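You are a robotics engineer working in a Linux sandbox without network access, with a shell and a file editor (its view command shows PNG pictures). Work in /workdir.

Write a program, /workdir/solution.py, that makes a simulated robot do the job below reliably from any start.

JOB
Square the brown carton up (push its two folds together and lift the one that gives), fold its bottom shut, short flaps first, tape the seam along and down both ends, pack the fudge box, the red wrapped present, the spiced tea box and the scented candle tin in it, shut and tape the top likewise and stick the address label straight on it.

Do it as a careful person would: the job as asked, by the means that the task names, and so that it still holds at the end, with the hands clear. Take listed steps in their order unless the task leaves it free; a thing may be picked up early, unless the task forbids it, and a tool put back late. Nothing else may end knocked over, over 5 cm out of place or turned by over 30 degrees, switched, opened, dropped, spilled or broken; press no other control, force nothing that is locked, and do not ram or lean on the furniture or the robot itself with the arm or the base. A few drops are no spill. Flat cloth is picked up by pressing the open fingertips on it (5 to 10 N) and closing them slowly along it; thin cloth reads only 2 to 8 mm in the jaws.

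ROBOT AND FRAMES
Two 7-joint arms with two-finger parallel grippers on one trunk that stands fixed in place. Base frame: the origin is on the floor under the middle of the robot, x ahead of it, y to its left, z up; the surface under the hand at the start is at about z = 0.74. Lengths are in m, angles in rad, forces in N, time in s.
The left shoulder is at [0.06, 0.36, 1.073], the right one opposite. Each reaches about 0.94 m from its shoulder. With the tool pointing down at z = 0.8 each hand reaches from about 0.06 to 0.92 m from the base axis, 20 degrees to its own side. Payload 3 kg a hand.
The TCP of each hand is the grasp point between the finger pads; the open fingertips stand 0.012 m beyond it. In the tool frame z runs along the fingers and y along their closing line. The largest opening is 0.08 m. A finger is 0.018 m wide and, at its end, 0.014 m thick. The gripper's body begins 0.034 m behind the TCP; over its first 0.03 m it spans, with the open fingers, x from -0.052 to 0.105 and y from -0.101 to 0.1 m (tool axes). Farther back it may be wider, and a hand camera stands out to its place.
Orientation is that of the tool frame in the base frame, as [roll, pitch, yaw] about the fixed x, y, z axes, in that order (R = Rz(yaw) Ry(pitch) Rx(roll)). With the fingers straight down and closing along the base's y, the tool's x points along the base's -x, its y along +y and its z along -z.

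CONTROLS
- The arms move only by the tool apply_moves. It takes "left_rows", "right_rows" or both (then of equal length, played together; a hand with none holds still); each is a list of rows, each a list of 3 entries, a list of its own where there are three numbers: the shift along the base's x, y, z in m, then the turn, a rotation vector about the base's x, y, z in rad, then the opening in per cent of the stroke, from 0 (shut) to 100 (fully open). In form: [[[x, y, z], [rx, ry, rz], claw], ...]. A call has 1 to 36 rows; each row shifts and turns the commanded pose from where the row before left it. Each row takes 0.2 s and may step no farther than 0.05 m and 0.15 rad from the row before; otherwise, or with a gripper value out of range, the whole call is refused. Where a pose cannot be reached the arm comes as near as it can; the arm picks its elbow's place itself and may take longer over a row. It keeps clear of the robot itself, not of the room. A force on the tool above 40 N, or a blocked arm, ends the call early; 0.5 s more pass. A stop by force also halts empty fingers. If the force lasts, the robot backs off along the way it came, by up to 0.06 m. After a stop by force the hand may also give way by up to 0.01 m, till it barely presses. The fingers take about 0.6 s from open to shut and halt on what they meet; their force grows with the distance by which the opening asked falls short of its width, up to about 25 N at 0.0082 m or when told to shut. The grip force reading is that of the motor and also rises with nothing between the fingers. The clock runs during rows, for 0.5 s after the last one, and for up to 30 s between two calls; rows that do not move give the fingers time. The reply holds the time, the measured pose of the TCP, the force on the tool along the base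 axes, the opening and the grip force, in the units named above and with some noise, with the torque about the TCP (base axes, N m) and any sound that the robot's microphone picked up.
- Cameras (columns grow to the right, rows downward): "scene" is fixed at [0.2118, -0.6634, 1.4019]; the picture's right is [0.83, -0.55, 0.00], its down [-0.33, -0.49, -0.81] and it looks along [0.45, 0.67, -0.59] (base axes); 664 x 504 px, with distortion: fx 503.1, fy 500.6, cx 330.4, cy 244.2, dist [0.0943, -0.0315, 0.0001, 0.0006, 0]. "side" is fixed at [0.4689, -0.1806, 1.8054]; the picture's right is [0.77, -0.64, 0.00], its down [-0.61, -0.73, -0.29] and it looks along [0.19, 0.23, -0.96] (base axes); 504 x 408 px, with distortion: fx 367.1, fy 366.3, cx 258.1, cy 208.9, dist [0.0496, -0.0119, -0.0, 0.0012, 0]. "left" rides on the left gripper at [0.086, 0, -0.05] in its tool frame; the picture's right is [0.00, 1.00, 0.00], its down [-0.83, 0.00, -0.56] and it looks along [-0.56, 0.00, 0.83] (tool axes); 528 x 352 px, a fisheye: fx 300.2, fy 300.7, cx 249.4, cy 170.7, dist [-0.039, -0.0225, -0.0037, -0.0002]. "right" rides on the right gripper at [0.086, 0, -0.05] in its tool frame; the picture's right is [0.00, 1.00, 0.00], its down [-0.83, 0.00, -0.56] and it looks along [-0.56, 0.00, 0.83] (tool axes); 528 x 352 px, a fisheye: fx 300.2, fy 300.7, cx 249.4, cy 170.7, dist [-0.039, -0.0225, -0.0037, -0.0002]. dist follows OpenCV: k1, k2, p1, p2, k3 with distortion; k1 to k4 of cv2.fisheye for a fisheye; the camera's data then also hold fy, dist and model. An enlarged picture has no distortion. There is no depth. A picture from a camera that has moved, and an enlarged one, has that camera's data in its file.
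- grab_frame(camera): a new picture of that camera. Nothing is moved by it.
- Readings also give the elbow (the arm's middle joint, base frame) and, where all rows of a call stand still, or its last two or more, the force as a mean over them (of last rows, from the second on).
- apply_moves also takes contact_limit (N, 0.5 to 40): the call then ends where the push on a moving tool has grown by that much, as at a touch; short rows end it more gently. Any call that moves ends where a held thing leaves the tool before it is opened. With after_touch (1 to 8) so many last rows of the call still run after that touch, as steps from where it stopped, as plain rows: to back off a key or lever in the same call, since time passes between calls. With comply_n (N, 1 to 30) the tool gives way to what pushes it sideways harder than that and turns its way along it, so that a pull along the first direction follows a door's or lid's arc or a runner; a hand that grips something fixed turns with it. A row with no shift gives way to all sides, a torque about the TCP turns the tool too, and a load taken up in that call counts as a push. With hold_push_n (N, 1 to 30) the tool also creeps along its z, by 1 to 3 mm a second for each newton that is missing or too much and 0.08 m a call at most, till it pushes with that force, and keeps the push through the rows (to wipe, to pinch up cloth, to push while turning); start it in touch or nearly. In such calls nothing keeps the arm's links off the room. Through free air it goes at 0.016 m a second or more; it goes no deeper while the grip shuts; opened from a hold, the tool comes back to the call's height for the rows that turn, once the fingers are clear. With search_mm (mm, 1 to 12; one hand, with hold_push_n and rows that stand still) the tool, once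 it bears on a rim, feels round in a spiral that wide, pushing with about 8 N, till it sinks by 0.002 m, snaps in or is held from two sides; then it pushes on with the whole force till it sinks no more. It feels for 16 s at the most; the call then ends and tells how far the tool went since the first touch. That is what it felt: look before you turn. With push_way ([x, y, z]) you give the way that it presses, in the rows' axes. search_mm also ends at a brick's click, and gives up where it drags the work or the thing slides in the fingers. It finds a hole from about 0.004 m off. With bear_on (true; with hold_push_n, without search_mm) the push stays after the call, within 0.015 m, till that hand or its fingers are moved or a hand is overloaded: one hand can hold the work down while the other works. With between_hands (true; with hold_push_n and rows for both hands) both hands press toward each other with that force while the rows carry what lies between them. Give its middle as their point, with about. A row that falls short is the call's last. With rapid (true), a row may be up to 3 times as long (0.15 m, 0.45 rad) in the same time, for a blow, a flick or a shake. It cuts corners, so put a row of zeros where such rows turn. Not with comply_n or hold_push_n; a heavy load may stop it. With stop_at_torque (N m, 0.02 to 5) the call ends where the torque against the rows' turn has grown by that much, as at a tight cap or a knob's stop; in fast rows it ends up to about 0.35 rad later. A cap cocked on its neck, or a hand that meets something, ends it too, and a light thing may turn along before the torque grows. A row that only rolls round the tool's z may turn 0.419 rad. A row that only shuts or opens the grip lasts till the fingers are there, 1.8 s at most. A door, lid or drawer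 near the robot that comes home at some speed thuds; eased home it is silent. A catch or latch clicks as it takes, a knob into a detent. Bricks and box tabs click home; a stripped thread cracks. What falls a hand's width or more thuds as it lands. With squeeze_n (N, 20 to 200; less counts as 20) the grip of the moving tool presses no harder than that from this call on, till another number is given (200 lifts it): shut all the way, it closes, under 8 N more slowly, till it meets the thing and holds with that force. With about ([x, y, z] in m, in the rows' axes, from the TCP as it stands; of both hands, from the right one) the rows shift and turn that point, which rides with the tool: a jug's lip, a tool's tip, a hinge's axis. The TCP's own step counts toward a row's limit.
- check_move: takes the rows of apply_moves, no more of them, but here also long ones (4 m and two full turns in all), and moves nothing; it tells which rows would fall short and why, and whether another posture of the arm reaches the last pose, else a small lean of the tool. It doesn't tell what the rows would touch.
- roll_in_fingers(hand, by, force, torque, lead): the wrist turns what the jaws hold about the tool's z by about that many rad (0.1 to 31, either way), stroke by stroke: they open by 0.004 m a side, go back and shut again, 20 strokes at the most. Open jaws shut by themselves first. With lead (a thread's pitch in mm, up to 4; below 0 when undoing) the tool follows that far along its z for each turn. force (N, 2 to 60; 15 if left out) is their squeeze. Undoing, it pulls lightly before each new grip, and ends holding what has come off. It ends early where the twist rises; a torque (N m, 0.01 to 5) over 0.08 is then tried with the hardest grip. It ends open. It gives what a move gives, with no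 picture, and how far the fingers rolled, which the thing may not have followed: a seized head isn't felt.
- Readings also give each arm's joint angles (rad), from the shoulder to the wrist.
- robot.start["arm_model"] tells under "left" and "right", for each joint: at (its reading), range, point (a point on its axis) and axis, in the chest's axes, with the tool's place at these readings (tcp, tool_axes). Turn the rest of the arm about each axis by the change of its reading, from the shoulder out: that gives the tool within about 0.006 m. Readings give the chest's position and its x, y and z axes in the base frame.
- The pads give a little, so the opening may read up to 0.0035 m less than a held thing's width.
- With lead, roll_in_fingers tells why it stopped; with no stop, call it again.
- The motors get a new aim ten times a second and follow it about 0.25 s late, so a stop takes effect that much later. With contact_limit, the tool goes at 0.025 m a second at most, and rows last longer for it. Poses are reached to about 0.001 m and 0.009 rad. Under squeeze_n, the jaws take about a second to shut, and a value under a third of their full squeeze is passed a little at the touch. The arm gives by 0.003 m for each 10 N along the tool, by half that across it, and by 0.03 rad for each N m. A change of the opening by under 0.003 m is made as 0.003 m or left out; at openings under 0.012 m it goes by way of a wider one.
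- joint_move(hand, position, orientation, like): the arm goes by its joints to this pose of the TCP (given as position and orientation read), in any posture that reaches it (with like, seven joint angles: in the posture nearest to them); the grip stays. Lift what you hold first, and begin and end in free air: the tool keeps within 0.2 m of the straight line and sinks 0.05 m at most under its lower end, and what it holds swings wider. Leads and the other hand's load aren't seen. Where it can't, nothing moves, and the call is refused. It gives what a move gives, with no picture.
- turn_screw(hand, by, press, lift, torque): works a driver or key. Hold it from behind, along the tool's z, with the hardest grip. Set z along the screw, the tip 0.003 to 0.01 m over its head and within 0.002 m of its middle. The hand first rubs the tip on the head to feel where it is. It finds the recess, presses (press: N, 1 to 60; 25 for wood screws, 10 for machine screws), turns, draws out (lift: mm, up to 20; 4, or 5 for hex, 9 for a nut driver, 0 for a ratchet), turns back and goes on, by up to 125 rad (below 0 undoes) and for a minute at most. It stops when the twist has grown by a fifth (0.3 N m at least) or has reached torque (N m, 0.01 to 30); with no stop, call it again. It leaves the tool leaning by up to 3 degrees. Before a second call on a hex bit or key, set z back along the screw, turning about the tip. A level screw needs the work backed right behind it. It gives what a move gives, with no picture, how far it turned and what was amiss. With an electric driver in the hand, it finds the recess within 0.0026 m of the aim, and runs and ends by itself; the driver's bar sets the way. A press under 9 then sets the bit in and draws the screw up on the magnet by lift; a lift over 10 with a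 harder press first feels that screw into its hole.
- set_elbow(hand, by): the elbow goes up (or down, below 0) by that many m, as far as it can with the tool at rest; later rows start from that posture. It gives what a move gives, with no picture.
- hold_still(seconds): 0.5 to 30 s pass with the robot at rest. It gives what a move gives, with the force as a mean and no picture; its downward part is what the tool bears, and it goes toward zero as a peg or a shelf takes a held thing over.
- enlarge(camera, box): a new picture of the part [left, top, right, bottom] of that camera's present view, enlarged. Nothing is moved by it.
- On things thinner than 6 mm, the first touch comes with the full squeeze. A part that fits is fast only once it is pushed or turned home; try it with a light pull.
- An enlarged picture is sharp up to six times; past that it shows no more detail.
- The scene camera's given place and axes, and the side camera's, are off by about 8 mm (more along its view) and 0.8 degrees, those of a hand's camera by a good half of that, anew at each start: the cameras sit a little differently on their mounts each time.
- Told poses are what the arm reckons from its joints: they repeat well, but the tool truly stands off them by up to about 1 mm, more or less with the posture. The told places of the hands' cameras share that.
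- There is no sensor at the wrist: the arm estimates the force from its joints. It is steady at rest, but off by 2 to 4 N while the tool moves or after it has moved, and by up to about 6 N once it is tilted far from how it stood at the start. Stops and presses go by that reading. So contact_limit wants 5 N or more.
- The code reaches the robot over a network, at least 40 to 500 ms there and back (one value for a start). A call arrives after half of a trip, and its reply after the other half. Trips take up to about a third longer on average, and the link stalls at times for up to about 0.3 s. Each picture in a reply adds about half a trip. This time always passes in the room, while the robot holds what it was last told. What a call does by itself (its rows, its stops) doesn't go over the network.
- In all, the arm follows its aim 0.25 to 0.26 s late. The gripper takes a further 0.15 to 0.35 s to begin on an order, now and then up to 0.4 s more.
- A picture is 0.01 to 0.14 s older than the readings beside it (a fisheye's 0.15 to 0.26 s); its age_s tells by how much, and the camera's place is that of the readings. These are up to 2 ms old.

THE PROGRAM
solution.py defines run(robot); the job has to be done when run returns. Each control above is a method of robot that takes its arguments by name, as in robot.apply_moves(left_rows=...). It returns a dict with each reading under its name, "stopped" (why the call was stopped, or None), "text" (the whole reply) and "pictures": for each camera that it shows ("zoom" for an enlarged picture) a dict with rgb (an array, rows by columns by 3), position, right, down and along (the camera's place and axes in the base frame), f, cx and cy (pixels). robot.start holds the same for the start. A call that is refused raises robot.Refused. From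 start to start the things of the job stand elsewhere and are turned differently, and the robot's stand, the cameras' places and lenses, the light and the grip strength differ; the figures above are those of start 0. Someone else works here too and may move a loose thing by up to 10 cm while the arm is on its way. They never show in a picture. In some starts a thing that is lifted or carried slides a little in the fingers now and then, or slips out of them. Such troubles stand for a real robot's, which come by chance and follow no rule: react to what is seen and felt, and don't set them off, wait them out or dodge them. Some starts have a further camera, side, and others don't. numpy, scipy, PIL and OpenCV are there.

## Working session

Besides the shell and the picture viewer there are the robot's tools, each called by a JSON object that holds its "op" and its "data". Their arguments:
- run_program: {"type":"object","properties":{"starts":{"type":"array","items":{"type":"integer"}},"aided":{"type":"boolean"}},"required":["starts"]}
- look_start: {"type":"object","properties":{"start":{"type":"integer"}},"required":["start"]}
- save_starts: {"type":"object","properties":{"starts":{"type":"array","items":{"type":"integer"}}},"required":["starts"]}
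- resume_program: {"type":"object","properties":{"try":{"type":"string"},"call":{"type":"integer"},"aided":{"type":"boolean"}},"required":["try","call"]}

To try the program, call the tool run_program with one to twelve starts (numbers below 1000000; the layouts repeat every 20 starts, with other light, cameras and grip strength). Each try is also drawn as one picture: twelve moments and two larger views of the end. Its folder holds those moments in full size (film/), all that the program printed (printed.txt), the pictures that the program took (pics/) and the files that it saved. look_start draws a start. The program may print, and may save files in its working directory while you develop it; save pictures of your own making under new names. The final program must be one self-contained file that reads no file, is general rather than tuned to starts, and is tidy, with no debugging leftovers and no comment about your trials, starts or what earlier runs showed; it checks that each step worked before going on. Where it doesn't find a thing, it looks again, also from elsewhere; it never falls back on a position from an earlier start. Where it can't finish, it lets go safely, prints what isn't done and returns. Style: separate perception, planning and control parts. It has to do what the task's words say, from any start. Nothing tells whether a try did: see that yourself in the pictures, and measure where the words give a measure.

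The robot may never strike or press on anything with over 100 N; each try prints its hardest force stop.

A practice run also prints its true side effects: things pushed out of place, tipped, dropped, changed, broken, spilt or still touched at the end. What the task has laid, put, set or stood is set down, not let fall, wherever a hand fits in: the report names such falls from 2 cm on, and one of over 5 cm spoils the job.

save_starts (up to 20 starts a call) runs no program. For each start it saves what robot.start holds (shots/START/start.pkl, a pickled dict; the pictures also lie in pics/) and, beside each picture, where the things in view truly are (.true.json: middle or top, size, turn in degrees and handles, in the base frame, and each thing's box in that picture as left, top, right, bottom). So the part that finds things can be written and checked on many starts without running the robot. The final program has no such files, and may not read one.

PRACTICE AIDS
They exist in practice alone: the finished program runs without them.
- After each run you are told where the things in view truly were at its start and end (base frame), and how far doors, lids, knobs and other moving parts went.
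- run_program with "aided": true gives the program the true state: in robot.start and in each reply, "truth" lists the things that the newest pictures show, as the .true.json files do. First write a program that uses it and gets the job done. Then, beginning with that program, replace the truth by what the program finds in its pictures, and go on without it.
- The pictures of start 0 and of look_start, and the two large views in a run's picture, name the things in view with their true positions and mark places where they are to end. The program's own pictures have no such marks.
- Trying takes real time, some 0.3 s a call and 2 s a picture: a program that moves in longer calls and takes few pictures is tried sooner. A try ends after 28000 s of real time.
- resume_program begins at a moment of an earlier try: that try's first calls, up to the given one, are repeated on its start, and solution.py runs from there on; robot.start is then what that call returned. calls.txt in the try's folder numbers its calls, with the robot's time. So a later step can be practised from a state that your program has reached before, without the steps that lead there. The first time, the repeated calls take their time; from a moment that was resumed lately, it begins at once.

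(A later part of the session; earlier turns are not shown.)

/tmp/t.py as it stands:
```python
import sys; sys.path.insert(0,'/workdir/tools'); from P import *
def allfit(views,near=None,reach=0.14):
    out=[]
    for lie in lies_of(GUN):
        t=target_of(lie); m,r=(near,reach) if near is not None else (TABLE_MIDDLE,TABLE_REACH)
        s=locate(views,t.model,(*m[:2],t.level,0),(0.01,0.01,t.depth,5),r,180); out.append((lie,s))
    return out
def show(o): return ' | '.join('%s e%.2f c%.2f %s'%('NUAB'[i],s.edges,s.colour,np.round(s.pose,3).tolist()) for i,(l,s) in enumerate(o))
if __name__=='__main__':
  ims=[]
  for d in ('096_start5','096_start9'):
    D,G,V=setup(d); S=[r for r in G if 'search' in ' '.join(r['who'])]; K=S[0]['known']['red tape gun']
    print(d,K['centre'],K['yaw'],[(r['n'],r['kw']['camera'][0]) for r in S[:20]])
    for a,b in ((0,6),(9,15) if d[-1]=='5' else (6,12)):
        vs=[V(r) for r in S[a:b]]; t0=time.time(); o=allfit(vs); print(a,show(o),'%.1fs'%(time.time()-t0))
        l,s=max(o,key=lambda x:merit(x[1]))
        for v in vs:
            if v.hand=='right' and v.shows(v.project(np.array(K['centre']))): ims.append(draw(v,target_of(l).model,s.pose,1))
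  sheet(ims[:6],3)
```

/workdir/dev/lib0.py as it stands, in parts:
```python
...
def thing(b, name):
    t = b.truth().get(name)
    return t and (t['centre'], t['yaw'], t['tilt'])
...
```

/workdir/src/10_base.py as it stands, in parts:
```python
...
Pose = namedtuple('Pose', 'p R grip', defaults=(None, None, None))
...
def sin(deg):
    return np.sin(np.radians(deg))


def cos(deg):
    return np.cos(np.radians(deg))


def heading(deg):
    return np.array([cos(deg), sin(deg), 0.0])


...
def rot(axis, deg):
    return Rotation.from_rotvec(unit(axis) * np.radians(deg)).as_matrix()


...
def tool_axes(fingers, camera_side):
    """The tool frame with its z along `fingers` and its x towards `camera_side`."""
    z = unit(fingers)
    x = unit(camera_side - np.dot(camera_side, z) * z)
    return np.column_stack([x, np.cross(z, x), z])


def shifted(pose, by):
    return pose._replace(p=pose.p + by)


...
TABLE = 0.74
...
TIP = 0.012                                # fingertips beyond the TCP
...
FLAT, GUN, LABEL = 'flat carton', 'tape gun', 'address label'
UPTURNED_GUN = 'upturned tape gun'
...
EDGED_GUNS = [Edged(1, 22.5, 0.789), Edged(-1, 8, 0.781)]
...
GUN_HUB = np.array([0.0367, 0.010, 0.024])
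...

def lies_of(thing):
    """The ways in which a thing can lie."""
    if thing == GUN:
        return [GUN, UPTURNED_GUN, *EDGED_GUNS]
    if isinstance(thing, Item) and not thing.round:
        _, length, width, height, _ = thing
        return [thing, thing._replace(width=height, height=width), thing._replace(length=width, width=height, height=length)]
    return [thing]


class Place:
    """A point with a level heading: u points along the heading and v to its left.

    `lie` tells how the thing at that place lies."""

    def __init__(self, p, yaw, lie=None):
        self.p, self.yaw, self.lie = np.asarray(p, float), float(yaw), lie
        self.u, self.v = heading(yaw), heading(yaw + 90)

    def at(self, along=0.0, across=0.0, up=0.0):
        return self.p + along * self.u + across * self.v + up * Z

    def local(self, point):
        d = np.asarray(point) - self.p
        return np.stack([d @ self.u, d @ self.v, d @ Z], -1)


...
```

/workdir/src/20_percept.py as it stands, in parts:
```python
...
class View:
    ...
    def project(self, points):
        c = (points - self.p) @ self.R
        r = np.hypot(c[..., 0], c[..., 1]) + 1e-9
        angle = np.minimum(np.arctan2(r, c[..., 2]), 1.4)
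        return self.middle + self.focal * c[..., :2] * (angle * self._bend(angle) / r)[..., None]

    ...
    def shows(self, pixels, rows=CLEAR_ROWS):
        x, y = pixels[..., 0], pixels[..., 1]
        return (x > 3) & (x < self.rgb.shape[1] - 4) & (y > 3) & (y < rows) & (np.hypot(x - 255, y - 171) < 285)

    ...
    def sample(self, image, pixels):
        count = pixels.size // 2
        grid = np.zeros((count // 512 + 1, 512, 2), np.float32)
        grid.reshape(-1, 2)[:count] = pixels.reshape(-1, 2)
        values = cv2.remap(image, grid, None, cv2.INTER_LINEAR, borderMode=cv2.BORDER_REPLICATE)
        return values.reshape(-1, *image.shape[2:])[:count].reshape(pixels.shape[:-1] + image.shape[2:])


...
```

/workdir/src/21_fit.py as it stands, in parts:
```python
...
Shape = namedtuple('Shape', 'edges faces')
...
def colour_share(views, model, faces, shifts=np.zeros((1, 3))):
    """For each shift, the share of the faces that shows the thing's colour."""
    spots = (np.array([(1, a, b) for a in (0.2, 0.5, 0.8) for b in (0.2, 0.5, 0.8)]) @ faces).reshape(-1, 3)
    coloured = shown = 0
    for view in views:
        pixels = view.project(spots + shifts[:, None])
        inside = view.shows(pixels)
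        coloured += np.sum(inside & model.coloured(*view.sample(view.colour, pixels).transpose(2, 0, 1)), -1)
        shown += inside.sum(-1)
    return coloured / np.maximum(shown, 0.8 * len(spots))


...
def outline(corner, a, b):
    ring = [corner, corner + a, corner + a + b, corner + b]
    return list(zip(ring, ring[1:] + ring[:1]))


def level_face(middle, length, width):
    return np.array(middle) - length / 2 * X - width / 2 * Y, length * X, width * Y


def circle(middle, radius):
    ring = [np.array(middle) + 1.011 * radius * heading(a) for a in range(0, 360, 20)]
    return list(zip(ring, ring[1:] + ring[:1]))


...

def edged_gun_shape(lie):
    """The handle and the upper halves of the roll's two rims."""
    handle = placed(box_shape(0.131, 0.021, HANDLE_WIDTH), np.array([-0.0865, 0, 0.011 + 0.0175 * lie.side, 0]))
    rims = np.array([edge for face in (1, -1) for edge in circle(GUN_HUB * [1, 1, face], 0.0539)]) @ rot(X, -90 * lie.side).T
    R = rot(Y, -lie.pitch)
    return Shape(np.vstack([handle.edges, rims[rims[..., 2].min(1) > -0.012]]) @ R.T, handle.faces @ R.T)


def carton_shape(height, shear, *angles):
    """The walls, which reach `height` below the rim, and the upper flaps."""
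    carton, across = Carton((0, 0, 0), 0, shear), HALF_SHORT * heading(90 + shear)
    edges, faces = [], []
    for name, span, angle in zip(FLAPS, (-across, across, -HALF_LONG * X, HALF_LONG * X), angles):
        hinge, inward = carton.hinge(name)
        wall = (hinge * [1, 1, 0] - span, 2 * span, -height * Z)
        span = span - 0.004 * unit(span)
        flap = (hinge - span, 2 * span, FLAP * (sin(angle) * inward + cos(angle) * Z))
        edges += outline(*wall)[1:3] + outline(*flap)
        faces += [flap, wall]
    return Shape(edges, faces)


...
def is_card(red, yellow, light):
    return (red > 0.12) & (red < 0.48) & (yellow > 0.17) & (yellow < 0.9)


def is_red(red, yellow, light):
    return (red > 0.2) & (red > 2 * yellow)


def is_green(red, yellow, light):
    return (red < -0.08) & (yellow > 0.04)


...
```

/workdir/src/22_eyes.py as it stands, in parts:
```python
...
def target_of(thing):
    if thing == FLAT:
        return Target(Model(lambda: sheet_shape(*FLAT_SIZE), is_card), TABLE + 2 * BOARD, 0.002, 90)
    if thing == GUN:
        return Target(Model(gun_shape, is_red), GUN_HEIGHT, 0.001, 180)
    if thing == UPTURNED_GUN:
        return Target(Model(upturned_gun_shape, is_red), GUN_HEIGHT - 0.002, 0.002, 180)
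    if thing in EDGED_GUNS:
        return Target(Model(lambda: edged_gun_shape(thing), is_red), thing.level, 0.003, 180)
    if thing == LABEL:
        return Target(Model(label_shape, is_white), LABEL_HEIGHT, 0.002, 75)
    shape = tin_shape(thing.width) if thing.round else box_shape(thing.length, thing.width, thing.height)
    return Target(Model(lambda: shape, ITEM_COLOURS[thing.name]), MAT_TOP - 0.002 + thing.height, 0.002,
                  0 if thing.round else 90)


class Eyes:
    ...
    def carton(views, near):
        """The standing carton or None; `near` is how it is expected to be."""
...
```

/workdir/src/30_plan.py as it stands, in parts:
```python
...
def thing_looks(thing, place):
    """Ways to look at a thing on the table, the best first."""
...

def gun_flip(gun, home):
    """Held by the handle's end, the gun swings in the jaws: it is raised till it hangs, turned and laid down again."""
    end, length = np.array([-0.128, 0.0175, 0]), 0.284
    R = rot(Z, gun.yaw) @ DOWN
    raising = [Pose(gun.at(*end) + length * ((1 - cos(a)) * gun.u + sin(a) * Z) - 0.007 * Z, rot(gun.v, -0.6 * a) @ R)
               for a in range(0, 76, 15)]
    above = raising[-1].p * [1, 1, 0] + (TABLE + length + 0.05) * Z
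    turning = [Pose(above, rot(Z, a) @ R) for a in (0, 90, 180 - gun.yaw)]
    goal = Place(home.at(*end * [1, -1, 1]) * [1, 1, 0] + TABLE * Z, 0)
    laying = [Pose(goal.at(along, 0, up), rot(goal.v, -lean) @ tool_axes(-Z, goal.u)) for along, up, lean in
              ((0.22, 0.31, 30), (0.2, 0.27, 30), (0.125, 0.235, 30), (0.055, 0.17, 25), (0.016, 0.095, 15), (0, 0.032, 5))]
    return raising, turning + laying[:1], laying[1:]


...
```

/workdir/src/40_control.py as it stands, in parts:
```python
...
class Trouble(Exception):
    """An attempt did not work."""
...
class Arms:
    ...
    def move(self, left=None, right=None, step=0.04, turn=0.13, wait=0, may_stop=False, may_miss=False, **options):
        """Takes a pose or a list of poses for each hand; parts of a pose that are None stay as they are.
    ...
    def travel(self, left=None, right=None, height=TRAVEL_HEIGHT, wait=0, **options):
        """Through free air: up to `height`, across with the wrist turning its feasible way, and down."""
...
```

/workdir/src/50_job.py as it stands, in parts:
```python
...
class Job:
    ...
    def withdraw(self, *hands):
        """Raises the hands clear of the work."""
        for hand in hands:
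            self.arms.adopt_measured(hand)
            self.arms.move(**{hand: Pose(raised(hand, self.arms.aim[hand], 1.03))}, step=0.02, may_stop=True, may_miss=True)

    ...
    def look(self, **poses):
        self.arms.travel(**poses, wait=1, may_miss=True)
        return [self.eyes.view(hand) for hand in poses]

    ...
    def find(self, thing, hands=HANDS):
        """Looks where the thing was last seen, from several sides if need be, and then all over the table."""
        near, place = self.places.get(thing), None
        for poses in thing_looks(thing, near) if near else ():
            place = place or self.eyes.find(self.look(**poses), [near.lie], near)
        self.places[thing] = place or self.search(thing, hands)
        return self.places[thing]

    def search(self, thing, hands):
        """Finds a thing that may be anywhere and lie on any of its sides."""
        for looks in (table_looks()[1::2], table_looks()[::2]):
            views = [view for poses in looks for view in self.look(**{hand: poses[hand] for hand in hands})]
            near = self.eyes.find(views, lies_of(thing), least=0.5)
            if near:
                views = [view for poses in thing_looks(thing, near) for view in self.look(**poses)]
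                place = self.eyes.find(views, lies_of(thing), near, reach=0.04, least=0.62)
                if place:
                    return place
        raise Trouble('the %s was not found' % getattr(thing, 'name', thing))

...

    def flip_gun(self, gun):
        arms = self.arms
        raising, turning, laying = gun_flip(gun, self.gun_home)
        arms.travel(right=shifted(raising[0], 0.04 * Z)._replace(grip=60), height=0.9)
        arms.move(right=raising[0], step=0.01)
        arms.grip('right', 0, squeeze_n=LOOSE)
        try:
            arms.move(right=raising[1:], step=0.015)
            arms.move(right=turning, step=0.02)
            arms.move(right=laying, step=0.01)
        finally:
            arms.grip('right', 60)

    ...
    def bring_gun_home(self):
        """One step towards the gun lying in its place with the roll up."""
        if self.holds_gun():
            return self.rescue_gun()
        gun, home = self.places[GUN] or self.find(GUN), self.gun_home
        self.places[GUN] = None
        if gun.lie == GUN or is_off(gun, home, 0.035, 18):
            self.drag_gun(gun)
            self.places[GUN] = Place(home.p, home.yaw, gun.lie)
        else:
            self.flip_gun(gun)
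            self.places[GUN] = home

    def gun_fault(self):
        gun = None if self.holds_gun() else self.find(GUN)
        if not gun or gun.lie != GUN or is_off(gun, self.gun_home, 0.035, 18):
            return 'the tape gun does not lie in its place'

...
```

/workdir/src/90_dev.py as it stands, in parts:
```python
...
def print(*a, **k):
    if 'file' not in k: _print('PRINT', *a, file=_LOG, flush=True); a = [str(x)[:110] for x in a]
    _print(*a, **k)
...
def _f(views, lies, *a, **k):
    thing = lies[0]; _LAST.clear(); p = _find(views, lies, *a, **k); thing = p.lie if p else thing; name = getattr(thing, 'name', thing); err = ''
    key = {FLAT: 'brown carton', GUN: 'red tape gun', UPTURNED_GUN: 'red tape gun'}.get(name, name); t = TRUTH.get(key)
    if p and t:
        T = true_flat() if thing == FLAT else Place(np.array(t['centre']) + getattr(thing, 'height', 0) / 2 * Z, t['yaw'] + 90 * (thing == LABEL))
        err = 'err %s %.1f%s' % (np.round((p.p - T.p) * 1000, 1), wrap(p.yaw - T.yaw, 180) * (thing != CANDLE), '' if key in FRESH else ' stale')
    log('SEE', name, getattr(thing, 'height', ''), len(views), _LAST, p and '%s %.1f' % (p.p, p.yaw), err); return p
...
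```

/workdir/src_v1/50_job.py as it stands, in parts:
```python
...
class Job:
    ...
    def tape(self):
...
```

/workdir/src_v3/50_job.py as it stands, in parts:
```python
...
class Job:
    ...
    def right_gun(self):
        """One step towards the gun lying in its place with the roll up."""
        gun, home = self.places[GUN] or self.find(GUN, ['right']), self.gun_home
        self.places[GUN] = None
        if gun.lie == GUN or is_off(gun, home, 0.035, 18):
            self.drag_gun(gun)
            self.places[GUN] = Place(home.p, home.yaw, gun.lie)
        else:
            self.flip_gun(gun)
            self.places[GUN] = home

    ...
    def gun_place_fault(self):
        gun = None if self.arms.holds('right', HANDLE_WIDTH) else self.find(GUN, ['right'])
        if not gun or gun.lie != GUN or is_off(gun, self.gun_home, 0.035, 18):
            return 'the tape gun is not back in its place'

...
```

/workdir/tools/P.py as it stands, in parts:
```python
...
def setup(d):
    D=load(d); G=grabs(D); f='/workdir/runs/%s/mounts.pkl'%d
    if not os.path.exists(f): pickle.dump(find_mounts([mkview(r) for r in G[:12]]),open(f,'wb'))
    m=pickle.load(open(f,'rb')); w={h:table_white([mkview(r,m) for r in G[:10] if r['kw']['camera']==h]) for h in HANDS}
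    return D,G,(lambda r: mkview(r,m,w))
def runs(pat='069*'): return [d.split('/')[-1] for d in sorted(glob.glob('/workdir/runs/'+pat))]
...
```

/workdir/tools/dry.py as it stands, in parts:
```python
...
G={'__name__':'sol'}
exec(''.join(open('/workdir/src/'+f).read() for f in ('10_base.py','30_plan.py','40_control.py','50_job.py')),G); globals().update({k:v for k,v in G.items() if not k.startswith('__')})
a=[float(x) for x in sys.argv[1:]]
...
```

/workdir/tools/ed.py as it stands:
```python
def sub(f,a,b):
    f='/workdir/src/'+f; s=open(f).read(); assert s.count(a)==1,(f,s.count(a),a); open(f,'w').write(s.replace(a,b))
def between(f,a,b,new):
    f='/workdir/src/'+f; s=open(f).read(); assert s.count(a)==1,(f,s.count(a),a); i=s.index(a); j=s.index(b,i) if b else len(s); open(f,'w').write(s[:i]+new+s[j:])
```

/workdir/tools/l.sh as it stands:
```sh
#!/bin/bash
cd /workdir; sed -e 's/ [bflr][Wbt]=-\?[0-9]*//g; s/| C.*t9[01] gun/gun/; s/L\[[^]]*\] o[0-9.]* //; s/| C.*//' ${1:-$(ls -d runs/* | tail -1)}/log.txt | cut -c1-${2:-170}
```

View /tmp/m.png

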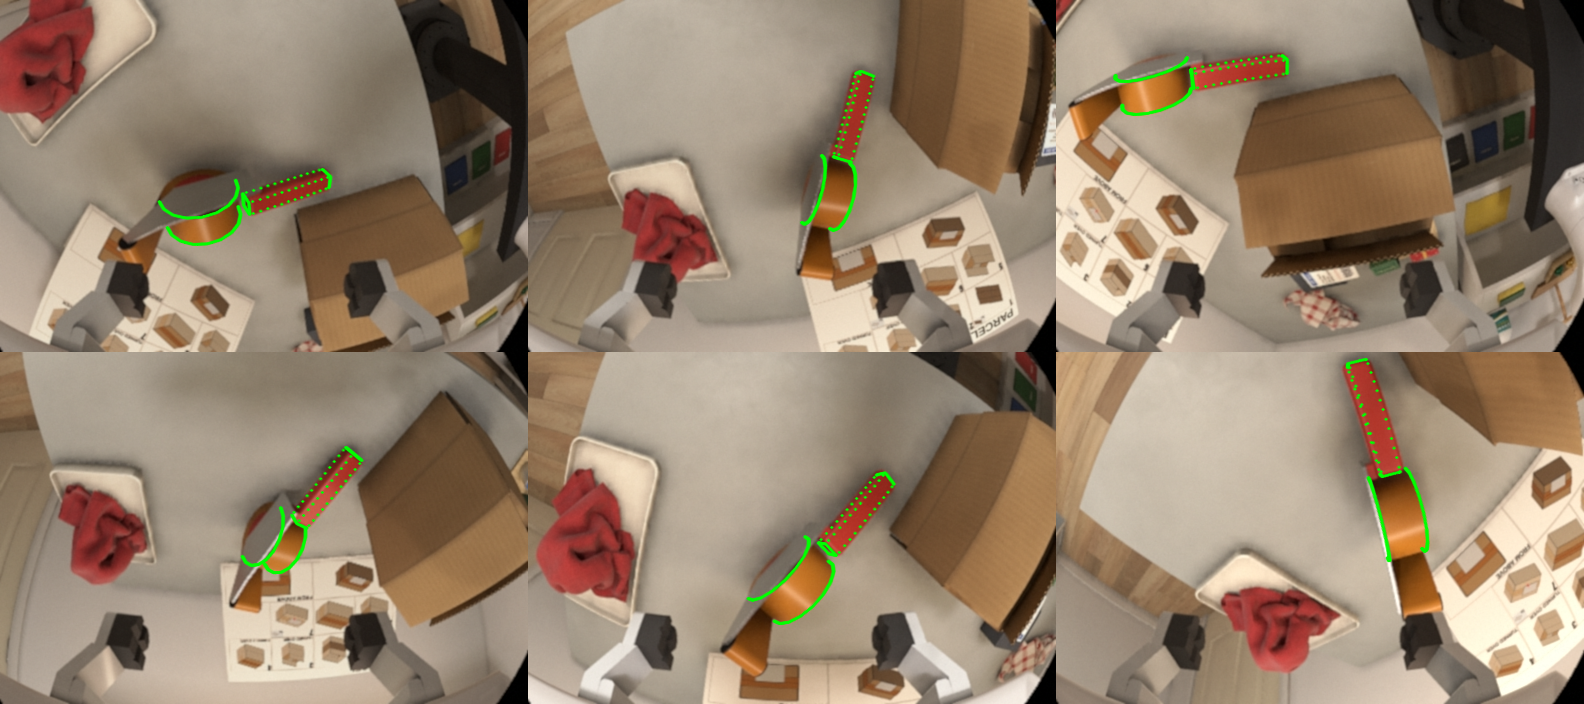

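```bash
cd /workdir && cat > /tmp/t2.py <<'E'
import sys; sys.path.insert(0,'/tmp'); from t import *
from multiprocessing import Pool
def one(a):
    d,k=a
    D,G,V=setup(d); S=[r for r in G if 'search' in ' '.join(r['who']) and r['kw']['camera']=='right']
    if not S: return ''
    K=S[0]['known']['red tape gun']
    # group by search line
    grp=[]; 
    for r in S:
        key=[w for w in r['who'] if w.startswith('search')][0]
        if grp and grp[-1][0]==key and len(grp[-1][1])<3: grp[-1][1].append(r)
        else: grp.append((key,[r]))
    if k>=len(grp): return ''
    key,rs=grp[k]; K=rs[0]['known']['red tape gun']
    return '%s %s %s y%s t%s: %s'%(d[4:],key,K['centre'],K['yaw'],K['tilt'],show(allfit([V(r) for r in rs])))
with Pool(8) as p:
    for s in p.map(one,[(d,k) for d in runs('096*') for k in range(3 if d[-2:] in('t5','t9') else 2)]):
        if s: print(s)
E
nproc; python3 /tmp/t2.py 2>&1 | sed 's/, 0\.7[0-9]*,/,/g' | cut -c1-260
```

```text
2
start0 search:1210 [0.483, -0.293, 0.769] y-10.0 t0: N e0.97 c1.00 [0.482, -0.292, -11.58] | U e0.60 c0.90 [0.484, -0.284, 8.335] | A e0.66 c0.62 [0.512, 0.172, -88.834] | B e0.57 c0.91 [0.858, -0.596, 131.036]
start0 search:1213 [0.483, -0.293, 0.769] y-10.0 t0: N e0.98 c1.00 [0.482, -0.293, -10.7] | U e0.46 c0.83 [0.813, -0.571, -149.189] | A e0.54 c0.97 [0.479, -0.308, -9.284] | B e0.50 c0.99 [0.478, -0.308, -9.419]
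start1 search:1210 [0.499, -0.318, 0.769] y-10.0 t0: N e0.96 c1.00 [0.5, -0.318, -10.546] | U e0.56 c0.93 [0.502, -0.311, 9.718] | A e0.67 c1.00 [0.528, 0.183, -83.922] | B e0.52 c1.00 [0.862, -0.601, 131.285]
start1 search:1213 [0.499, -0.318, 0.769] y-10.0 t0: N e0.97 c1.00 [0.5, -0.318, -9.956] | U e0.45 c0.83 [0.502, -0.311, 10.23] | A e0.49 c0.96 [0.496, -0.333, -8.748] | B e0.50 c1.00 [0.495, -0.334, -9.12]
start10 search:1210 [0.658, -0.37, 0.769] y-11.0 t0: N e0.99 c1.00 [0.658, -0.371, -11.8] | U e0.50 c0.71 [0.966, -0.559, 16.304] | A e0.60 c0.91 [0.486, -0.351, 167.112] | B e0.64 c0.98 [0.488, -0.353, 167.839]
start10 search:1213 [0.658, -0.37, 0.769] y-11.0 t0: N e0.99 c1.00 [0.658, -0.371, -11.79] | U e0.54 c0.75 [0.47, -0.332, 168.405] | A e0.57 c0.94 [0.487, -0.355, 169.279] | B e0.62 c1.00 [0.488, -0.355, 169.194]
start11 search:1210 [0.635, -0.429, 0.769] y-2.0 t0: N e0.99 c1.00 [0.635, -0.428, -2.193] | U e0.55 c0.62 [0.965, -0.552, -3.149] | A e0.75 c0.89 [0.458, -0.443, -179.173] | B e0.70 c0.88 [0.463, -0.445, -177.524]
start11 search:1213 [0.635, -0.429, 0.769] y-2.0 t0: N e0.99 c1.00 [0.635, -0.428, -2.219] | U e0.60 c0.75 [0.444, -0.422, -181.855] | A e0.57 c0.92 [0.466, -0.438, -182.995] | B e0.61 c1.00 [0.464, -0.44, 178.253]
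start2 search:1210 [0.46, -0.241, 0.769] y-39.0 t0: N e0.95 c1.00 [0.46, -0.241, -39.552] | U e0.57 c0.67 [0.43, -0.26, -39.011] | A e0.56 c0.86 [0.467, -0.279, -43.841] | B e0.56 c0.94 [0.423, -0.235, -42.025]
start2 search:1213 [0.46, -0.241, 0.769] y-39.0 t0: N e0.93 c1.00 [0.46, -0.24, -39.334] | U e0.47 c0.85 [0.464, -0.235, -17.104] | A e0.64 c0.95 [0.523, 0.22, -108.329] | B e0.50 c0.98 [0.445, -0.253, -41.569]
start3 search:1210 [0.739, -0.216, 0.769] y-171.0 t0: N e0.98 c1.00 [0.738, -0.216, -171.402] | U e0.52 c0.59 [0.962, -0.551, -1.747] | A e0.66 c0.71 [0.926, -0.18, 1.475] | B e0.55 c0.99 [0.755, -0.199, -167.551]
start3 search:1213 [0.739, -0.216, 0.769] y-171.0 t0: N e0.95 c1.00 [0.738, -0.215, -171.243] | U e0.57 c0.64 [0.929, -0.185, 9.25] | A e0.55 c0.72 [0.918, -0.168, 9.849] | B e0.63 c0.81 [0.912, -0.17, 9.212]
start4 search:1210 [0.66, -0.334, 0.769] y-20.0 t0: N e0.98 c1.00 [0.66, -0.334, -19.922] | U e0.51 c0.59 [0.966, -0.552, -3.842] | A e0.59 c0.93 [0.493, -0.295, 161.965] | B e0.54 c0.86 [0.49, -0.293, 161.767]
start4 search:1213 [0.66, -0.334, 0.769] y-20.0 t0: N e0.96 c1.00 [0.66, -0.334, -20.102] | U e0.48 c0.75 [0.48, -0.269, 160.542] | A e0.54 c0.96 [0.493, -0.294, 161.159] | B e0.64 c1.00 [0.495, -0.293, 160.408]
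start5 search:1210 [0.765, -0.285, 0.789] y-26.0 t90: N e0.41 c1.00 [0.914, -0.578, 146.416] | U e0.54 c0.59 [0.968, -0.552, -2.521] | A e0.78 c0.98 [0.765, -0.285, -26.951] | B e0.55 c0.86 [0.766, -0.285, -29.457]
start5 search:1213 [0.765, -0.285, 0.789] y-26.0 t90: N e0.41 c0.67 [0.708, -0.258, -153.918] | U e0.50 c0.60 [0.581, -0.264, -150.223] | A e0.52 c0.78 [0.765, -0.286, -27.549] | B e0.45 c0.69 [0.615, -0.253, -151.899]
start5 search:1210 [0.765, -0.285, 0.789] y-26.0 t90: N e0.42 c0.95 [0.865, -0.56, 158.356] | U e0.42 c0.58 [0.976, -0.543, 2.246] | A e0.69 c0.98 [0.765, -0.285, -26.941] | B e0.57 c0.78 [0.766, -0.285, -27.91]
start6 search:1210 [0.646, -0.418, 0.769] y3.0 t0: N e0.99 c1.00 [0.644, -0.418, 2.57] | U e0.62 c0.70 [0.446, -0.433, -174.712] | A e0.68 c0.90 [0.471, -0.443, -177.499] | B e0.73 c0.97 [0.475, -0.447, -174.98]
start6 search:1213 [0.646, -0.418, 0.769] y3.0 t0: N e0.99 c1.00 [0.644, -0.418, 2.593] | U e0.59 c0.75 [0.453, -0.426, 182.026] | A e0.57 c0.93 [0.477, -0.441, -178.821] | B e0.65 c1.00 [0.475, -0.443, 0.801, -177.839]
start7 search:1210 [0.647, -0.436, 0.769] y11.0 t0: N e0.99 c1.00 [0.647, -0.437, 10.719] | U e0.59 c0.83 [0.478, -0.468, -170.538] | A e0.80 c0.95 [0.48, -0.47, -176.798] | B e0.62 c0.76 [0.48, -0.481, -169.997]
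start7 search:1213 [0.647, -0.436, 0.769] y11.0 t0: N e0.99 c1.00 [0.647, -0.437, 10.753] | U e0.61 c0.84 [0.459, -0.472, -169.359] | A e0.59 c0.91 [0.484, -0.482, -171.604] | B e0.67 c0.98 [0.482, -0.485, -170.313]
start8 search:1210 [0.636, -0.434, 0.769] y-7.0 t0: N e0.99 c1.00 [0.636, -0.435, -5.958] | U e0.63 c0.61 [0.446, -0.416, 175.119] | A e0.74 c1.00 [0.514, 0.194, -88.103] | B e0.68 c0.93 [0.462, -0.441, -180.85]
start8 search:1213 [0.636, -0.434, 0.769] y-7.0 t0: N e0.99 c1.00 [0.636, -0.435, -7.066] | U e0.61 c0.75 [0.445, -0.413, 173.916] | A e0.61 c0.92 [0.465, -0.431, 172.795] | B e0.67 c0.99 [0.465, -0.433, 174.114]
start9 search:1210 [0.489, -0.346, 0.779] y15.0 t89: N e0.49 c1.00 [0.917, -0.58, 140.935] | U e0.46 c0.89 [0.974, -0.544, 6.349] | A e0.74 c0.98 [0.514, 0.192, -87.694] | B e0.67 c0.78 [0.487, -0.345, 13.231]
start9 search:1210 [0.489, -0.346, 0.779] y15.0 t89: N e0.42 c0.90 [0.863, -0.56, 157.876] | U e0.45 c0.97 [0.886, -0.584, 136.84] | A e0.36 c0.64 [0.922, -0.498, 32.629] | B e0.41 c0.74 [0.918, -0.52, 26.25]
```

```bash
cd /workdir && cat > /tmp/t3.py <<'E'
import sys; sys.path.insert(0,'/tmp'); from t import *
for d,lie in (('096_start5',0),('096_start9',1)):
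    D,G,V=setup(d); S=[r for r in G if 'search' in ' '.join(r['who']) and r['kw']['camera']=='right'][:7]; K=S[0]['known']['red tape gun']; L=EDGED_GUNS[lie]
    R=rot(Z,K['yaw'])@rot(Y,-L.pitch)@rot(X,-90*L.side); hub=np.array(K['centre'])+R@(GUN_HUB*[1,1,0])
    for r in S:
        v=V(r); pts=np.array([hub+0.054*(sin(a)*heading(K['yaw'])+cos(a)*Z) for a in (-45,-20,0,20,45)]); px=v.project(pts)
        if v.shows(px).all(): print(d,r['n'],np.round(v.sample(v.colour,px),2).tolist())
E
python3 /tmp/t3.py | sed 's/\(\.[0-9][0-9]\)[0-9]*/\1/g'
```

```text
096_start5 107 [[0.44, 0.83, -0.62], [0.37, 0.5, -0.31], [0.40, 0.67, -0.30], [0.40, 0.61, -0.43], [0.05, 0.01, -0.23]]
096_start5 110 [[0.44, 0.80, -0.58], [0.34, 0.40, -0.25], [0.43, 0.72, -0.36], [0.43, 0.72, -0.46], [0.44, 0.66, -0.97]]
096_start5 113 [[0.40, 0.79, -0.27], [0.31, 0.47, -0.00], [0.38, 0.74, -0.11], [0.43, 0.85, -0.30], [0.46, 0.95, -0.87]]
096_start5 125 [[0.20, 0.23, -0.18], [0.37, 0.57, -0.20], [0.36, 0.57, -0.15], [0.18, 0.18, -0.31], [0.01, 0.00, -0.33]]
096_start5 130 [[0.40, 0.73, -0.31], [0.34, 0.56, -0.15], [0.37, 0.62, -0.15], [0.17, 0.15, 0.0], [0.09, 0.05, 0.00]]
096_start9 130 [[0.38, 0.56, -0.52], [0.40, 0.72, -0.46], [0.40, 0.75, -0.41], [0.34, 0.47, -0.30], [0.43, 0.80, -0.47]]
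096_start9 146 [[0.36, 0.57, -0.31], [0.37, 0.69, -0.27], [0.23, 0.23, -0.01], [0.28, 0.34, -0.07], [0.40, 0.68, -0.37]]
```

```bash
cd /workdir && python3 - <<'E'
exec(open('tools/ed.py').read())
between('21_fit.py','def edged_gun_shape(lie):','def carton_shape(height','''def edged_gun_shape(lie):
    """The handle, the top of the roll and the upper parts of its two rims."""
    handle = level_face((-0.0865, 0, 0.011 + 0.0175 * lie.side), 0.131, 0.021)
    R, stood = rot(Y, -lie.pitch), rot(Y, -lie.pitch) @ rot(X, -90 * lie.side)
    hub = stood @ (GUN_HUB * [1, 1, 0])
    rims = np.array([edge for face in (1, -1) for edge in circle(GUN_HUB * [1, 1, face], 0.0539)]) @ stood.T
    return Shape(np.vstack([np.array(outline(*handle)) @ R.T, rims[rims[..., 2].min(1) > hub[2] + 0.01]]),
                 [np.array(handle) @ R.T, level_face(hub + 0.054 * Z, 0.05, 0.03)])


''')
sub('21_fit.py','''def is_green(''','''def is_red_then_orange(red, yellow, light):
    """For a shape whose first face is red and whose second one is of tape."""
    return np.where(np.arange(red.shape[-1]) < len(FACE_SPOTS), is_red(red, yellow, light), is_card(red, yellow, light))


def is_green(''')
sub('21_fit.py','''    spots = (np.array([(1, a, b) for a in (0.2, 0.5, 0.8) for b in (0.2, 0.5, 0.8)]) @ faces).reshape(-1, 3)
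''','''    spots = (FACE_SPOTS @ faces).reshape(-1, 3)
''') if 'spots = (np.array' in open('src/21_fit.py').read() else None
E
grep -n "spots = \|^Sighting" src/2*.py
```

```text
src/21_fit.py:7:Sighting = namedtuple('Sighting', 'pose edges colour')
src/21_fit.py:35:    spots = (FACE_SPOTS @ faces).reshape(-1, 3)
```

```bash
cd /workdir && python3 - <<'E'
exec(open('tools/ed.py').read())
sub('21_fit.py','''Sighting = namedtuple('Sighting', 'pose edges colour')
''','''Sighting = namedtuple('Sighting', 'pose edges colour')
FACE_SPOTS = np.array([(1, a, b) for a in (0.2, 0.5, 0.8) for b in (0.2, 0.5, 0.8)])    # where a face's colour is tested
''')
sub('22_eyes.py','edged_gun_shape(thing), is_red)','edged_gun_shape(thing), is_red_then_orange)')
E
sed -i 's/for lie in lies_of(GUN):/for lie in lies_of(GUN)[2:]:/; s/NUAB/AB/' /tmp/t.py; sed -i 's/Pool(8)/Pool(2)/' /tmp/t2.py;  python3 /tmp/t2.py 2>&1 | sed 's/, 0\.7[0-9]*,/,/g; s/search:12//' | cut -c1-260
```

```text
start0 10 [0.483, -0.293, 0.769] y-10.0 t0: A e0.59 c0.74 [0.472, -0.331, -25.212] | B e0.62 c0.94 [0.448, -0.3, -14.845]
start0 13 [0.483, -0.293, 0.769] y-10.0 t0: A e0.55 c0.74 [0.481, -0.308, -9.156] | B e0.56 c0.78 [0.478, -0.308, -9.449]
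start1 10 [0.499, -0.318, 0.769] y-10.0 t0: A e0.62 c0.50 [0.526, 0.181, -85.818] | B e0.53 c0.72 [0.464, -0.324, -12.835]
start1 13 [0.499, -0.318, 0.769] y-10.0 t0: A e0.50 c0.74 [0.496, -0.333, -8.609] | B e0.54 c0.78 [0.496, -0.334, -9.058]
start10 10 [0.658, -0.37, 0.769] y-11.0 t0: A e0.57 c0.67 [0.486, -0.35, 166.646] | B e0.53 c0.81 [0.966, -0.547, 14.917]
start10 13 [0.658, -0.37, 0.769] y-11.0 t0: A e0.58 c0.75 [0.493, -0.356, 169.43] | B e0.65 c0.75 [0.492, -0.355, 169.341]
start11 10 [0.635, -0.429, 0.769] y-2.0 t0: A e0.75 c1.00 [0.461, -0.443, 180.653] | B e0.86 c1.00 [0.464, -0.445, -178.312]
start11 13 [0.635, -0.429, 0.769] y-2.0 t0: A e0.59 c0.78 [0.455, -0.437, 176.812] | B e0.69 c0.72 [0.467, -0.44, -181.68]
start2 10 [0.46, -0.241, 0.769] y-39.0 t0: A e0.55 c0.89 [0.429, -0.243, -42.075] | B e0.54 c0.71 [0.42, -0.236, -41.803]
start2 13 [0.46, -0.241, 0.769] y-39.0 t0: A e0.66 c0.56 [0.447, 0.22, -159.126] | B e0.65 c0.63 [0.529, 0.235, -107.749]
start3 10 [0.739, -0.216, 0.769] y-171.0 t0: A e0.68 c0.73 [0.903, -0.187, 1.26] | B e0.66 c0.74 [0.931, -0.178, 0.276]
start3 13 [0.739, -0.216, 0.769] y-171.0 t0: A e0.64 c0.84 [0.917, -0.169, 9.141] | B e0.75 c0.96 [0.913, -0.171, 8.752]
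start4 10 [0.66, -0.334, 0.769] y-20.0 t0: A e0.57 c0.96 [0.49, -0.295, 163.101] | B e0.63 c1.00 [0.484, -0.292, 162.484]
start4 13 [0.66, -0.334, 0.769] y-20.0 t0: A e0.54 c0.75 [0.499, -0.297, 161.85] | B e0.64 c0.75 [0.495, -0.293, 160.547]
start5 10 [0.765, -0.285, 0.789] y-26.0 t90: A e0.85 c1.00 [0.765, -0.284, -27.554] | B e0.65 c0.94 [0.766, -0.286, -24.639]
start5 13 [0.765, -0.285, 0.789] y-26.0 t90: A e0.60 c0.67 [0.667, -0.311, -124.021] | B e0.50 c1.00 [0.616, -0.255, -150.376]
start5 10 [0.765, -0.285, 0.789] y-26.0 t90: A e0.72 c0.96 [0.765, -0.285, -27.783] | B e0.65 c0.98 [0.765, -0.286, -24.277]
start6 10 [0.646, -0.418, 0.769] y3.0 t0: A e0.71 c1.00 [0.474, -0.443, -177.524] | B e0.85 c1.00 [0.476, -0.446, -176.455]
start6 13 [0.646, -0.418, 0.769] y3.0 t0: A e0.63 c0.84 [0.465, -0.438, 179.188] | B e0.69 c0.81 [0.477, -0.442, -178.256]
start7 10 [0.647, -0.436, 0.769] y11.0 t0: A e0.78 c0.83 [0.481, -0.471, -177.272] | B e0.78 c0.83 [0.482, -0.479, -171.175]
start7 13 [0.647, -0.436, 0.769] y11.0 t0: A e0.60 c0.74 [0.473, -0.483, -172.023] | B e0.72 c0.78 [0.486, -0.484, -170.254]
start8 10 [0.636, -0.434, 0.769] y-7.0 t0: A e0.70 c1.00 [0.461, -0.435, 175.555] | B e0.79 c0.94 [0.465, -0.431, 172.302]
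start8 13 [0.636, -0.434, 0.769] y-7.0 t0: A e0.63 c0.75 [0.469, -0.43, 171.92] | B e0.73 c0.73 [0.467, -0.432, 173.897]
start9 10 [0.489, -0.346, 0.779] y15.0 t89: A e0.70 c0.95 [0.483, -0.35, 17.064] | B e0.77 c1.00 [0.487, -0.346, 14.068]
start9 10 [0.489, -0.346, 0.779] y15.0 t89: A e0.47 c0.65 [0.722, -0.575, -169.128] | B e0.47 c0.55 [0.977, -0.523, 4.703]
```

```bash
cd /workdir && python3 - <<'E'
exec(open('tools/ed.py').read())
between('10_base.py','def lies_of(thing):','class Place:','''def lies_of(thing):
    """The ways in which a thing can lie, in groups with the likeliest first."""
    if thing == GUN:
        return [[GUN, UPTURNED_GUN], EDGED_GUNS]
    if isinstance(thing, Item) and not thing.round:
        _, length, width, height, _ = thing
        return [[thing, thing._replace(width=height, height=width), thing._replace(length=width, width=height, height=length)]]
    return [[thing]]


''')
between('50_job.py','''            near = self.eyes.find(views, lies_of(thing), least=0.5)''','''        raise Trouble('the %s was not found''','''            for lies in lies_of(thing):
                near = self.eyes.find(views, lies, least=0.5)
                closer = [view for poses in thing_looks(thing, near) for view in self.look(**poses)] if near else []
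                place = near and self.eyes.find(closer, lies, near, reach=0.04, least=0.62)
                if place:
                    return place
''')
sub('30_plan.py','''def gun_flip(gun, home):''','''def gun_topple(gun):
    """Shut fingers that push a gun standing on its edge over onto its plate; the hand leans clear of its nose."""
    towards_hub = gun.lie.side * gun.v
    R = tool_axes(sin(20) * gun.u - cos(20) * Z, -np.sign(gun.v @ [0.5, 1, 0]) * gun.v)
    top = gun.at(GUN_HUB[0]) * [1, 1, 0] + (TABLE + 0.088) * Z - TIP * R[:, 2]
    return [Pose(top + out * towards_hub, R, 0) for out in (0.05, -0.045)]


def gun_flip(gun, home):''')
sub('50_job.py','''    def flip_gun(self, gun):''','''    def topple_gun(self, gun):
        path = gun_topple(gun)
        self.arms.travel(right=shifted(path[0], 0.07 * Z), height=self.carton.p[2] + 0.1)
        self.arms.move(right=path, step=0.008)
        self.withdraw('right')

    def flip_gun(self, gun):''')
sub('50_job.py','''        gun, home = self.places[GUN] or self.find(GUN), self.gun_home
        self.places[GUN] = None
        if gun.lie == GUN or''','''        gun, home = self.places[GUN] or self.find(GUN, ['right']), self.gun_home
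        self.places[GUN] = None
        if gun.lie in EDGED_GUNS:
            self.topple_gun(gun)
        elif gun.lie == GUN or''')
sub('50_job.py','''else self.find(GUN)
        if not gun''','''else self.find(GUN, ['right'])
        if not gun''')
E
sed -i "s/key = {FLAT: 'brown carton', GUN: 'red tape gun', UPTURNED_GUN: 'red tape gun'}.get(name, name)/key = {FLAT: 'brown carton', GUN: 'red tape gun', UPTURNED_GUN: 'red tape gun', **dict.fromkeys(EDGED_GUNS, 'red tape gun')}.get(name, name)/" src/90_dev.py
tools/l.sh runs/096_start5 | grep -A7 INJECT | cut -c1-100;  tools/l.sh runs/096_start9 | grep -A7 INJECT | cut -c1-100
```

```text
INJECT 1 15 22
94 t212 fetch_gun:1449 R[0, 3, -2] o29.0 q0.28 g0 
95 t214 fetch_gun:1449 R[0, 4, -2] o0.0 q0.28 g25 
PRINT Trouble: injected: it left the tool
96 t215 withdraw:1185 R[0, 3, -2] o0.0 q0.16 g25 gun[0.765, -0.285, 0.789] y-26.0 t90
97 t216 withdraw:1185 R[1, 3, -3] o0.0 q0.28 g25 gun[0.765, -0.285, 0.789] y-26.0 t90
98 t223 look:1190 R[0, 2, 1] o80.0 q0.08 g0 gun[0.765, -0.285, 0.789] y-26.0 t90
99 t223 look:1190 R[0, 2, 0] o80.0 q0.05 g0 gun[0.765, -0.285, 0.789] y-26.0 t90
INJECT 9 6 21
117 t326 lay_gun_down:1408 R[-2, 0, 3] o29.2 q0.13 g0 gun[0.489, -0.346, 0.779] y15.0 t89
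118 t328 lay_gun_down:1408 R[-1, 0, 3] o0.0 q0.20 g26 gun[0.489, -0.346, 0.779] y15.0 t89
PRINT Trouble: injected: it left the tool
119 t330 withdraw:1185 R[-1, 0, 2] o0.0 q0.18 g25 gun[0.489, -0.346, 0.779] y15.0 t89
120 t332 withdraw:1185 R[-4, 0, 0] o0.0 q-0.23 g25 gun[0.489, -0.346, 0.779] y15.0 t89
121 t337 look:1190 R[-1, 3, 0] o79.7 q-0.16 g0 
124 t342 look:1190 R[-1, -1, 3] o79.7 q-0.07 g0 
```

```bash
cd /workdir && ls && ls src tools dev old && wc -l src/*.py && cat tools/b.sh tools/f.sh tools/l.sh
```

```text
__pycache__
dev
old
pics
runs
shots
solution.py
src
src_v1
src_v2
src_v3
src_v4
start0
tools
view
dev:
e1.py
e10.py
e11.py
e12.py
e13.py
e14.py
e15.py
e16.py
e17.py
e18.py
e19.py
e2.py
e20.py
e21.py
e22.py
e23.py
e24.py
e25.py
e26.py
e27.py
e28.py
e29.py
e3.py
e30.py
e31.py
e32.py
e4.py
e5.py
e6.py
e7.py
e8.py
e9.py
inj.py
lib0.py
r.py
t1.py
t2.py
t3.py
t4.py
t5.py
t6.py
t7.py

old:
80_truth.py
final_0.py
final_083.py

src:
10_base.py
20_percept.py
21_fit.py
22_eyes.py
30_plan.py
40_control.py
50_job.py
60_run.py
90_dev.py

tools:
D.py
P.py
Q.py
b.sh
dry.py
ed.py
f.sh
g.sh
ik.py
inj.py
l.sh
last.sh
mk.sh
mont.py
pics.py
rect.py
reg.py
res.py
res2.py
s.sh
show.sh
slips.py
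v.sh
w.sh
x.sh
  163 src/10_base.py
  119 src/20_percept.py
  269 src/21_fit.py
  114 src/22_eyes.py
  319 src/30_plan.py
  189 src/40_control.py
  526 src/50_job.py
   15 src/60_run.py
   80 src/90_dev.py
 1794 total
#!/bin/bash
# b.sh [extra files] : dev build with logging
cd /workdir; cat src/[1-6]*.py src/90_dev.py "$@" > solution.py; python3 -m py_compile solution.py
#!/bin/bash
# final build
cd /workdir; cat src/[1-6]*.py > solution.py; python3 -m py_compile solution.py
#!/bin/bash
cd /workdir; sed -e 's/ [bflr][Wbt]=-\?[0-9]*//g; s/| C.*t9[01] gun/gun/; s/L\[[^]]*\] o[0-9.]* //; s/| C.*//' ${1:-$(ls -d runs/* | tail -1)}/log.txt | cut -c1-${2:-170}
```

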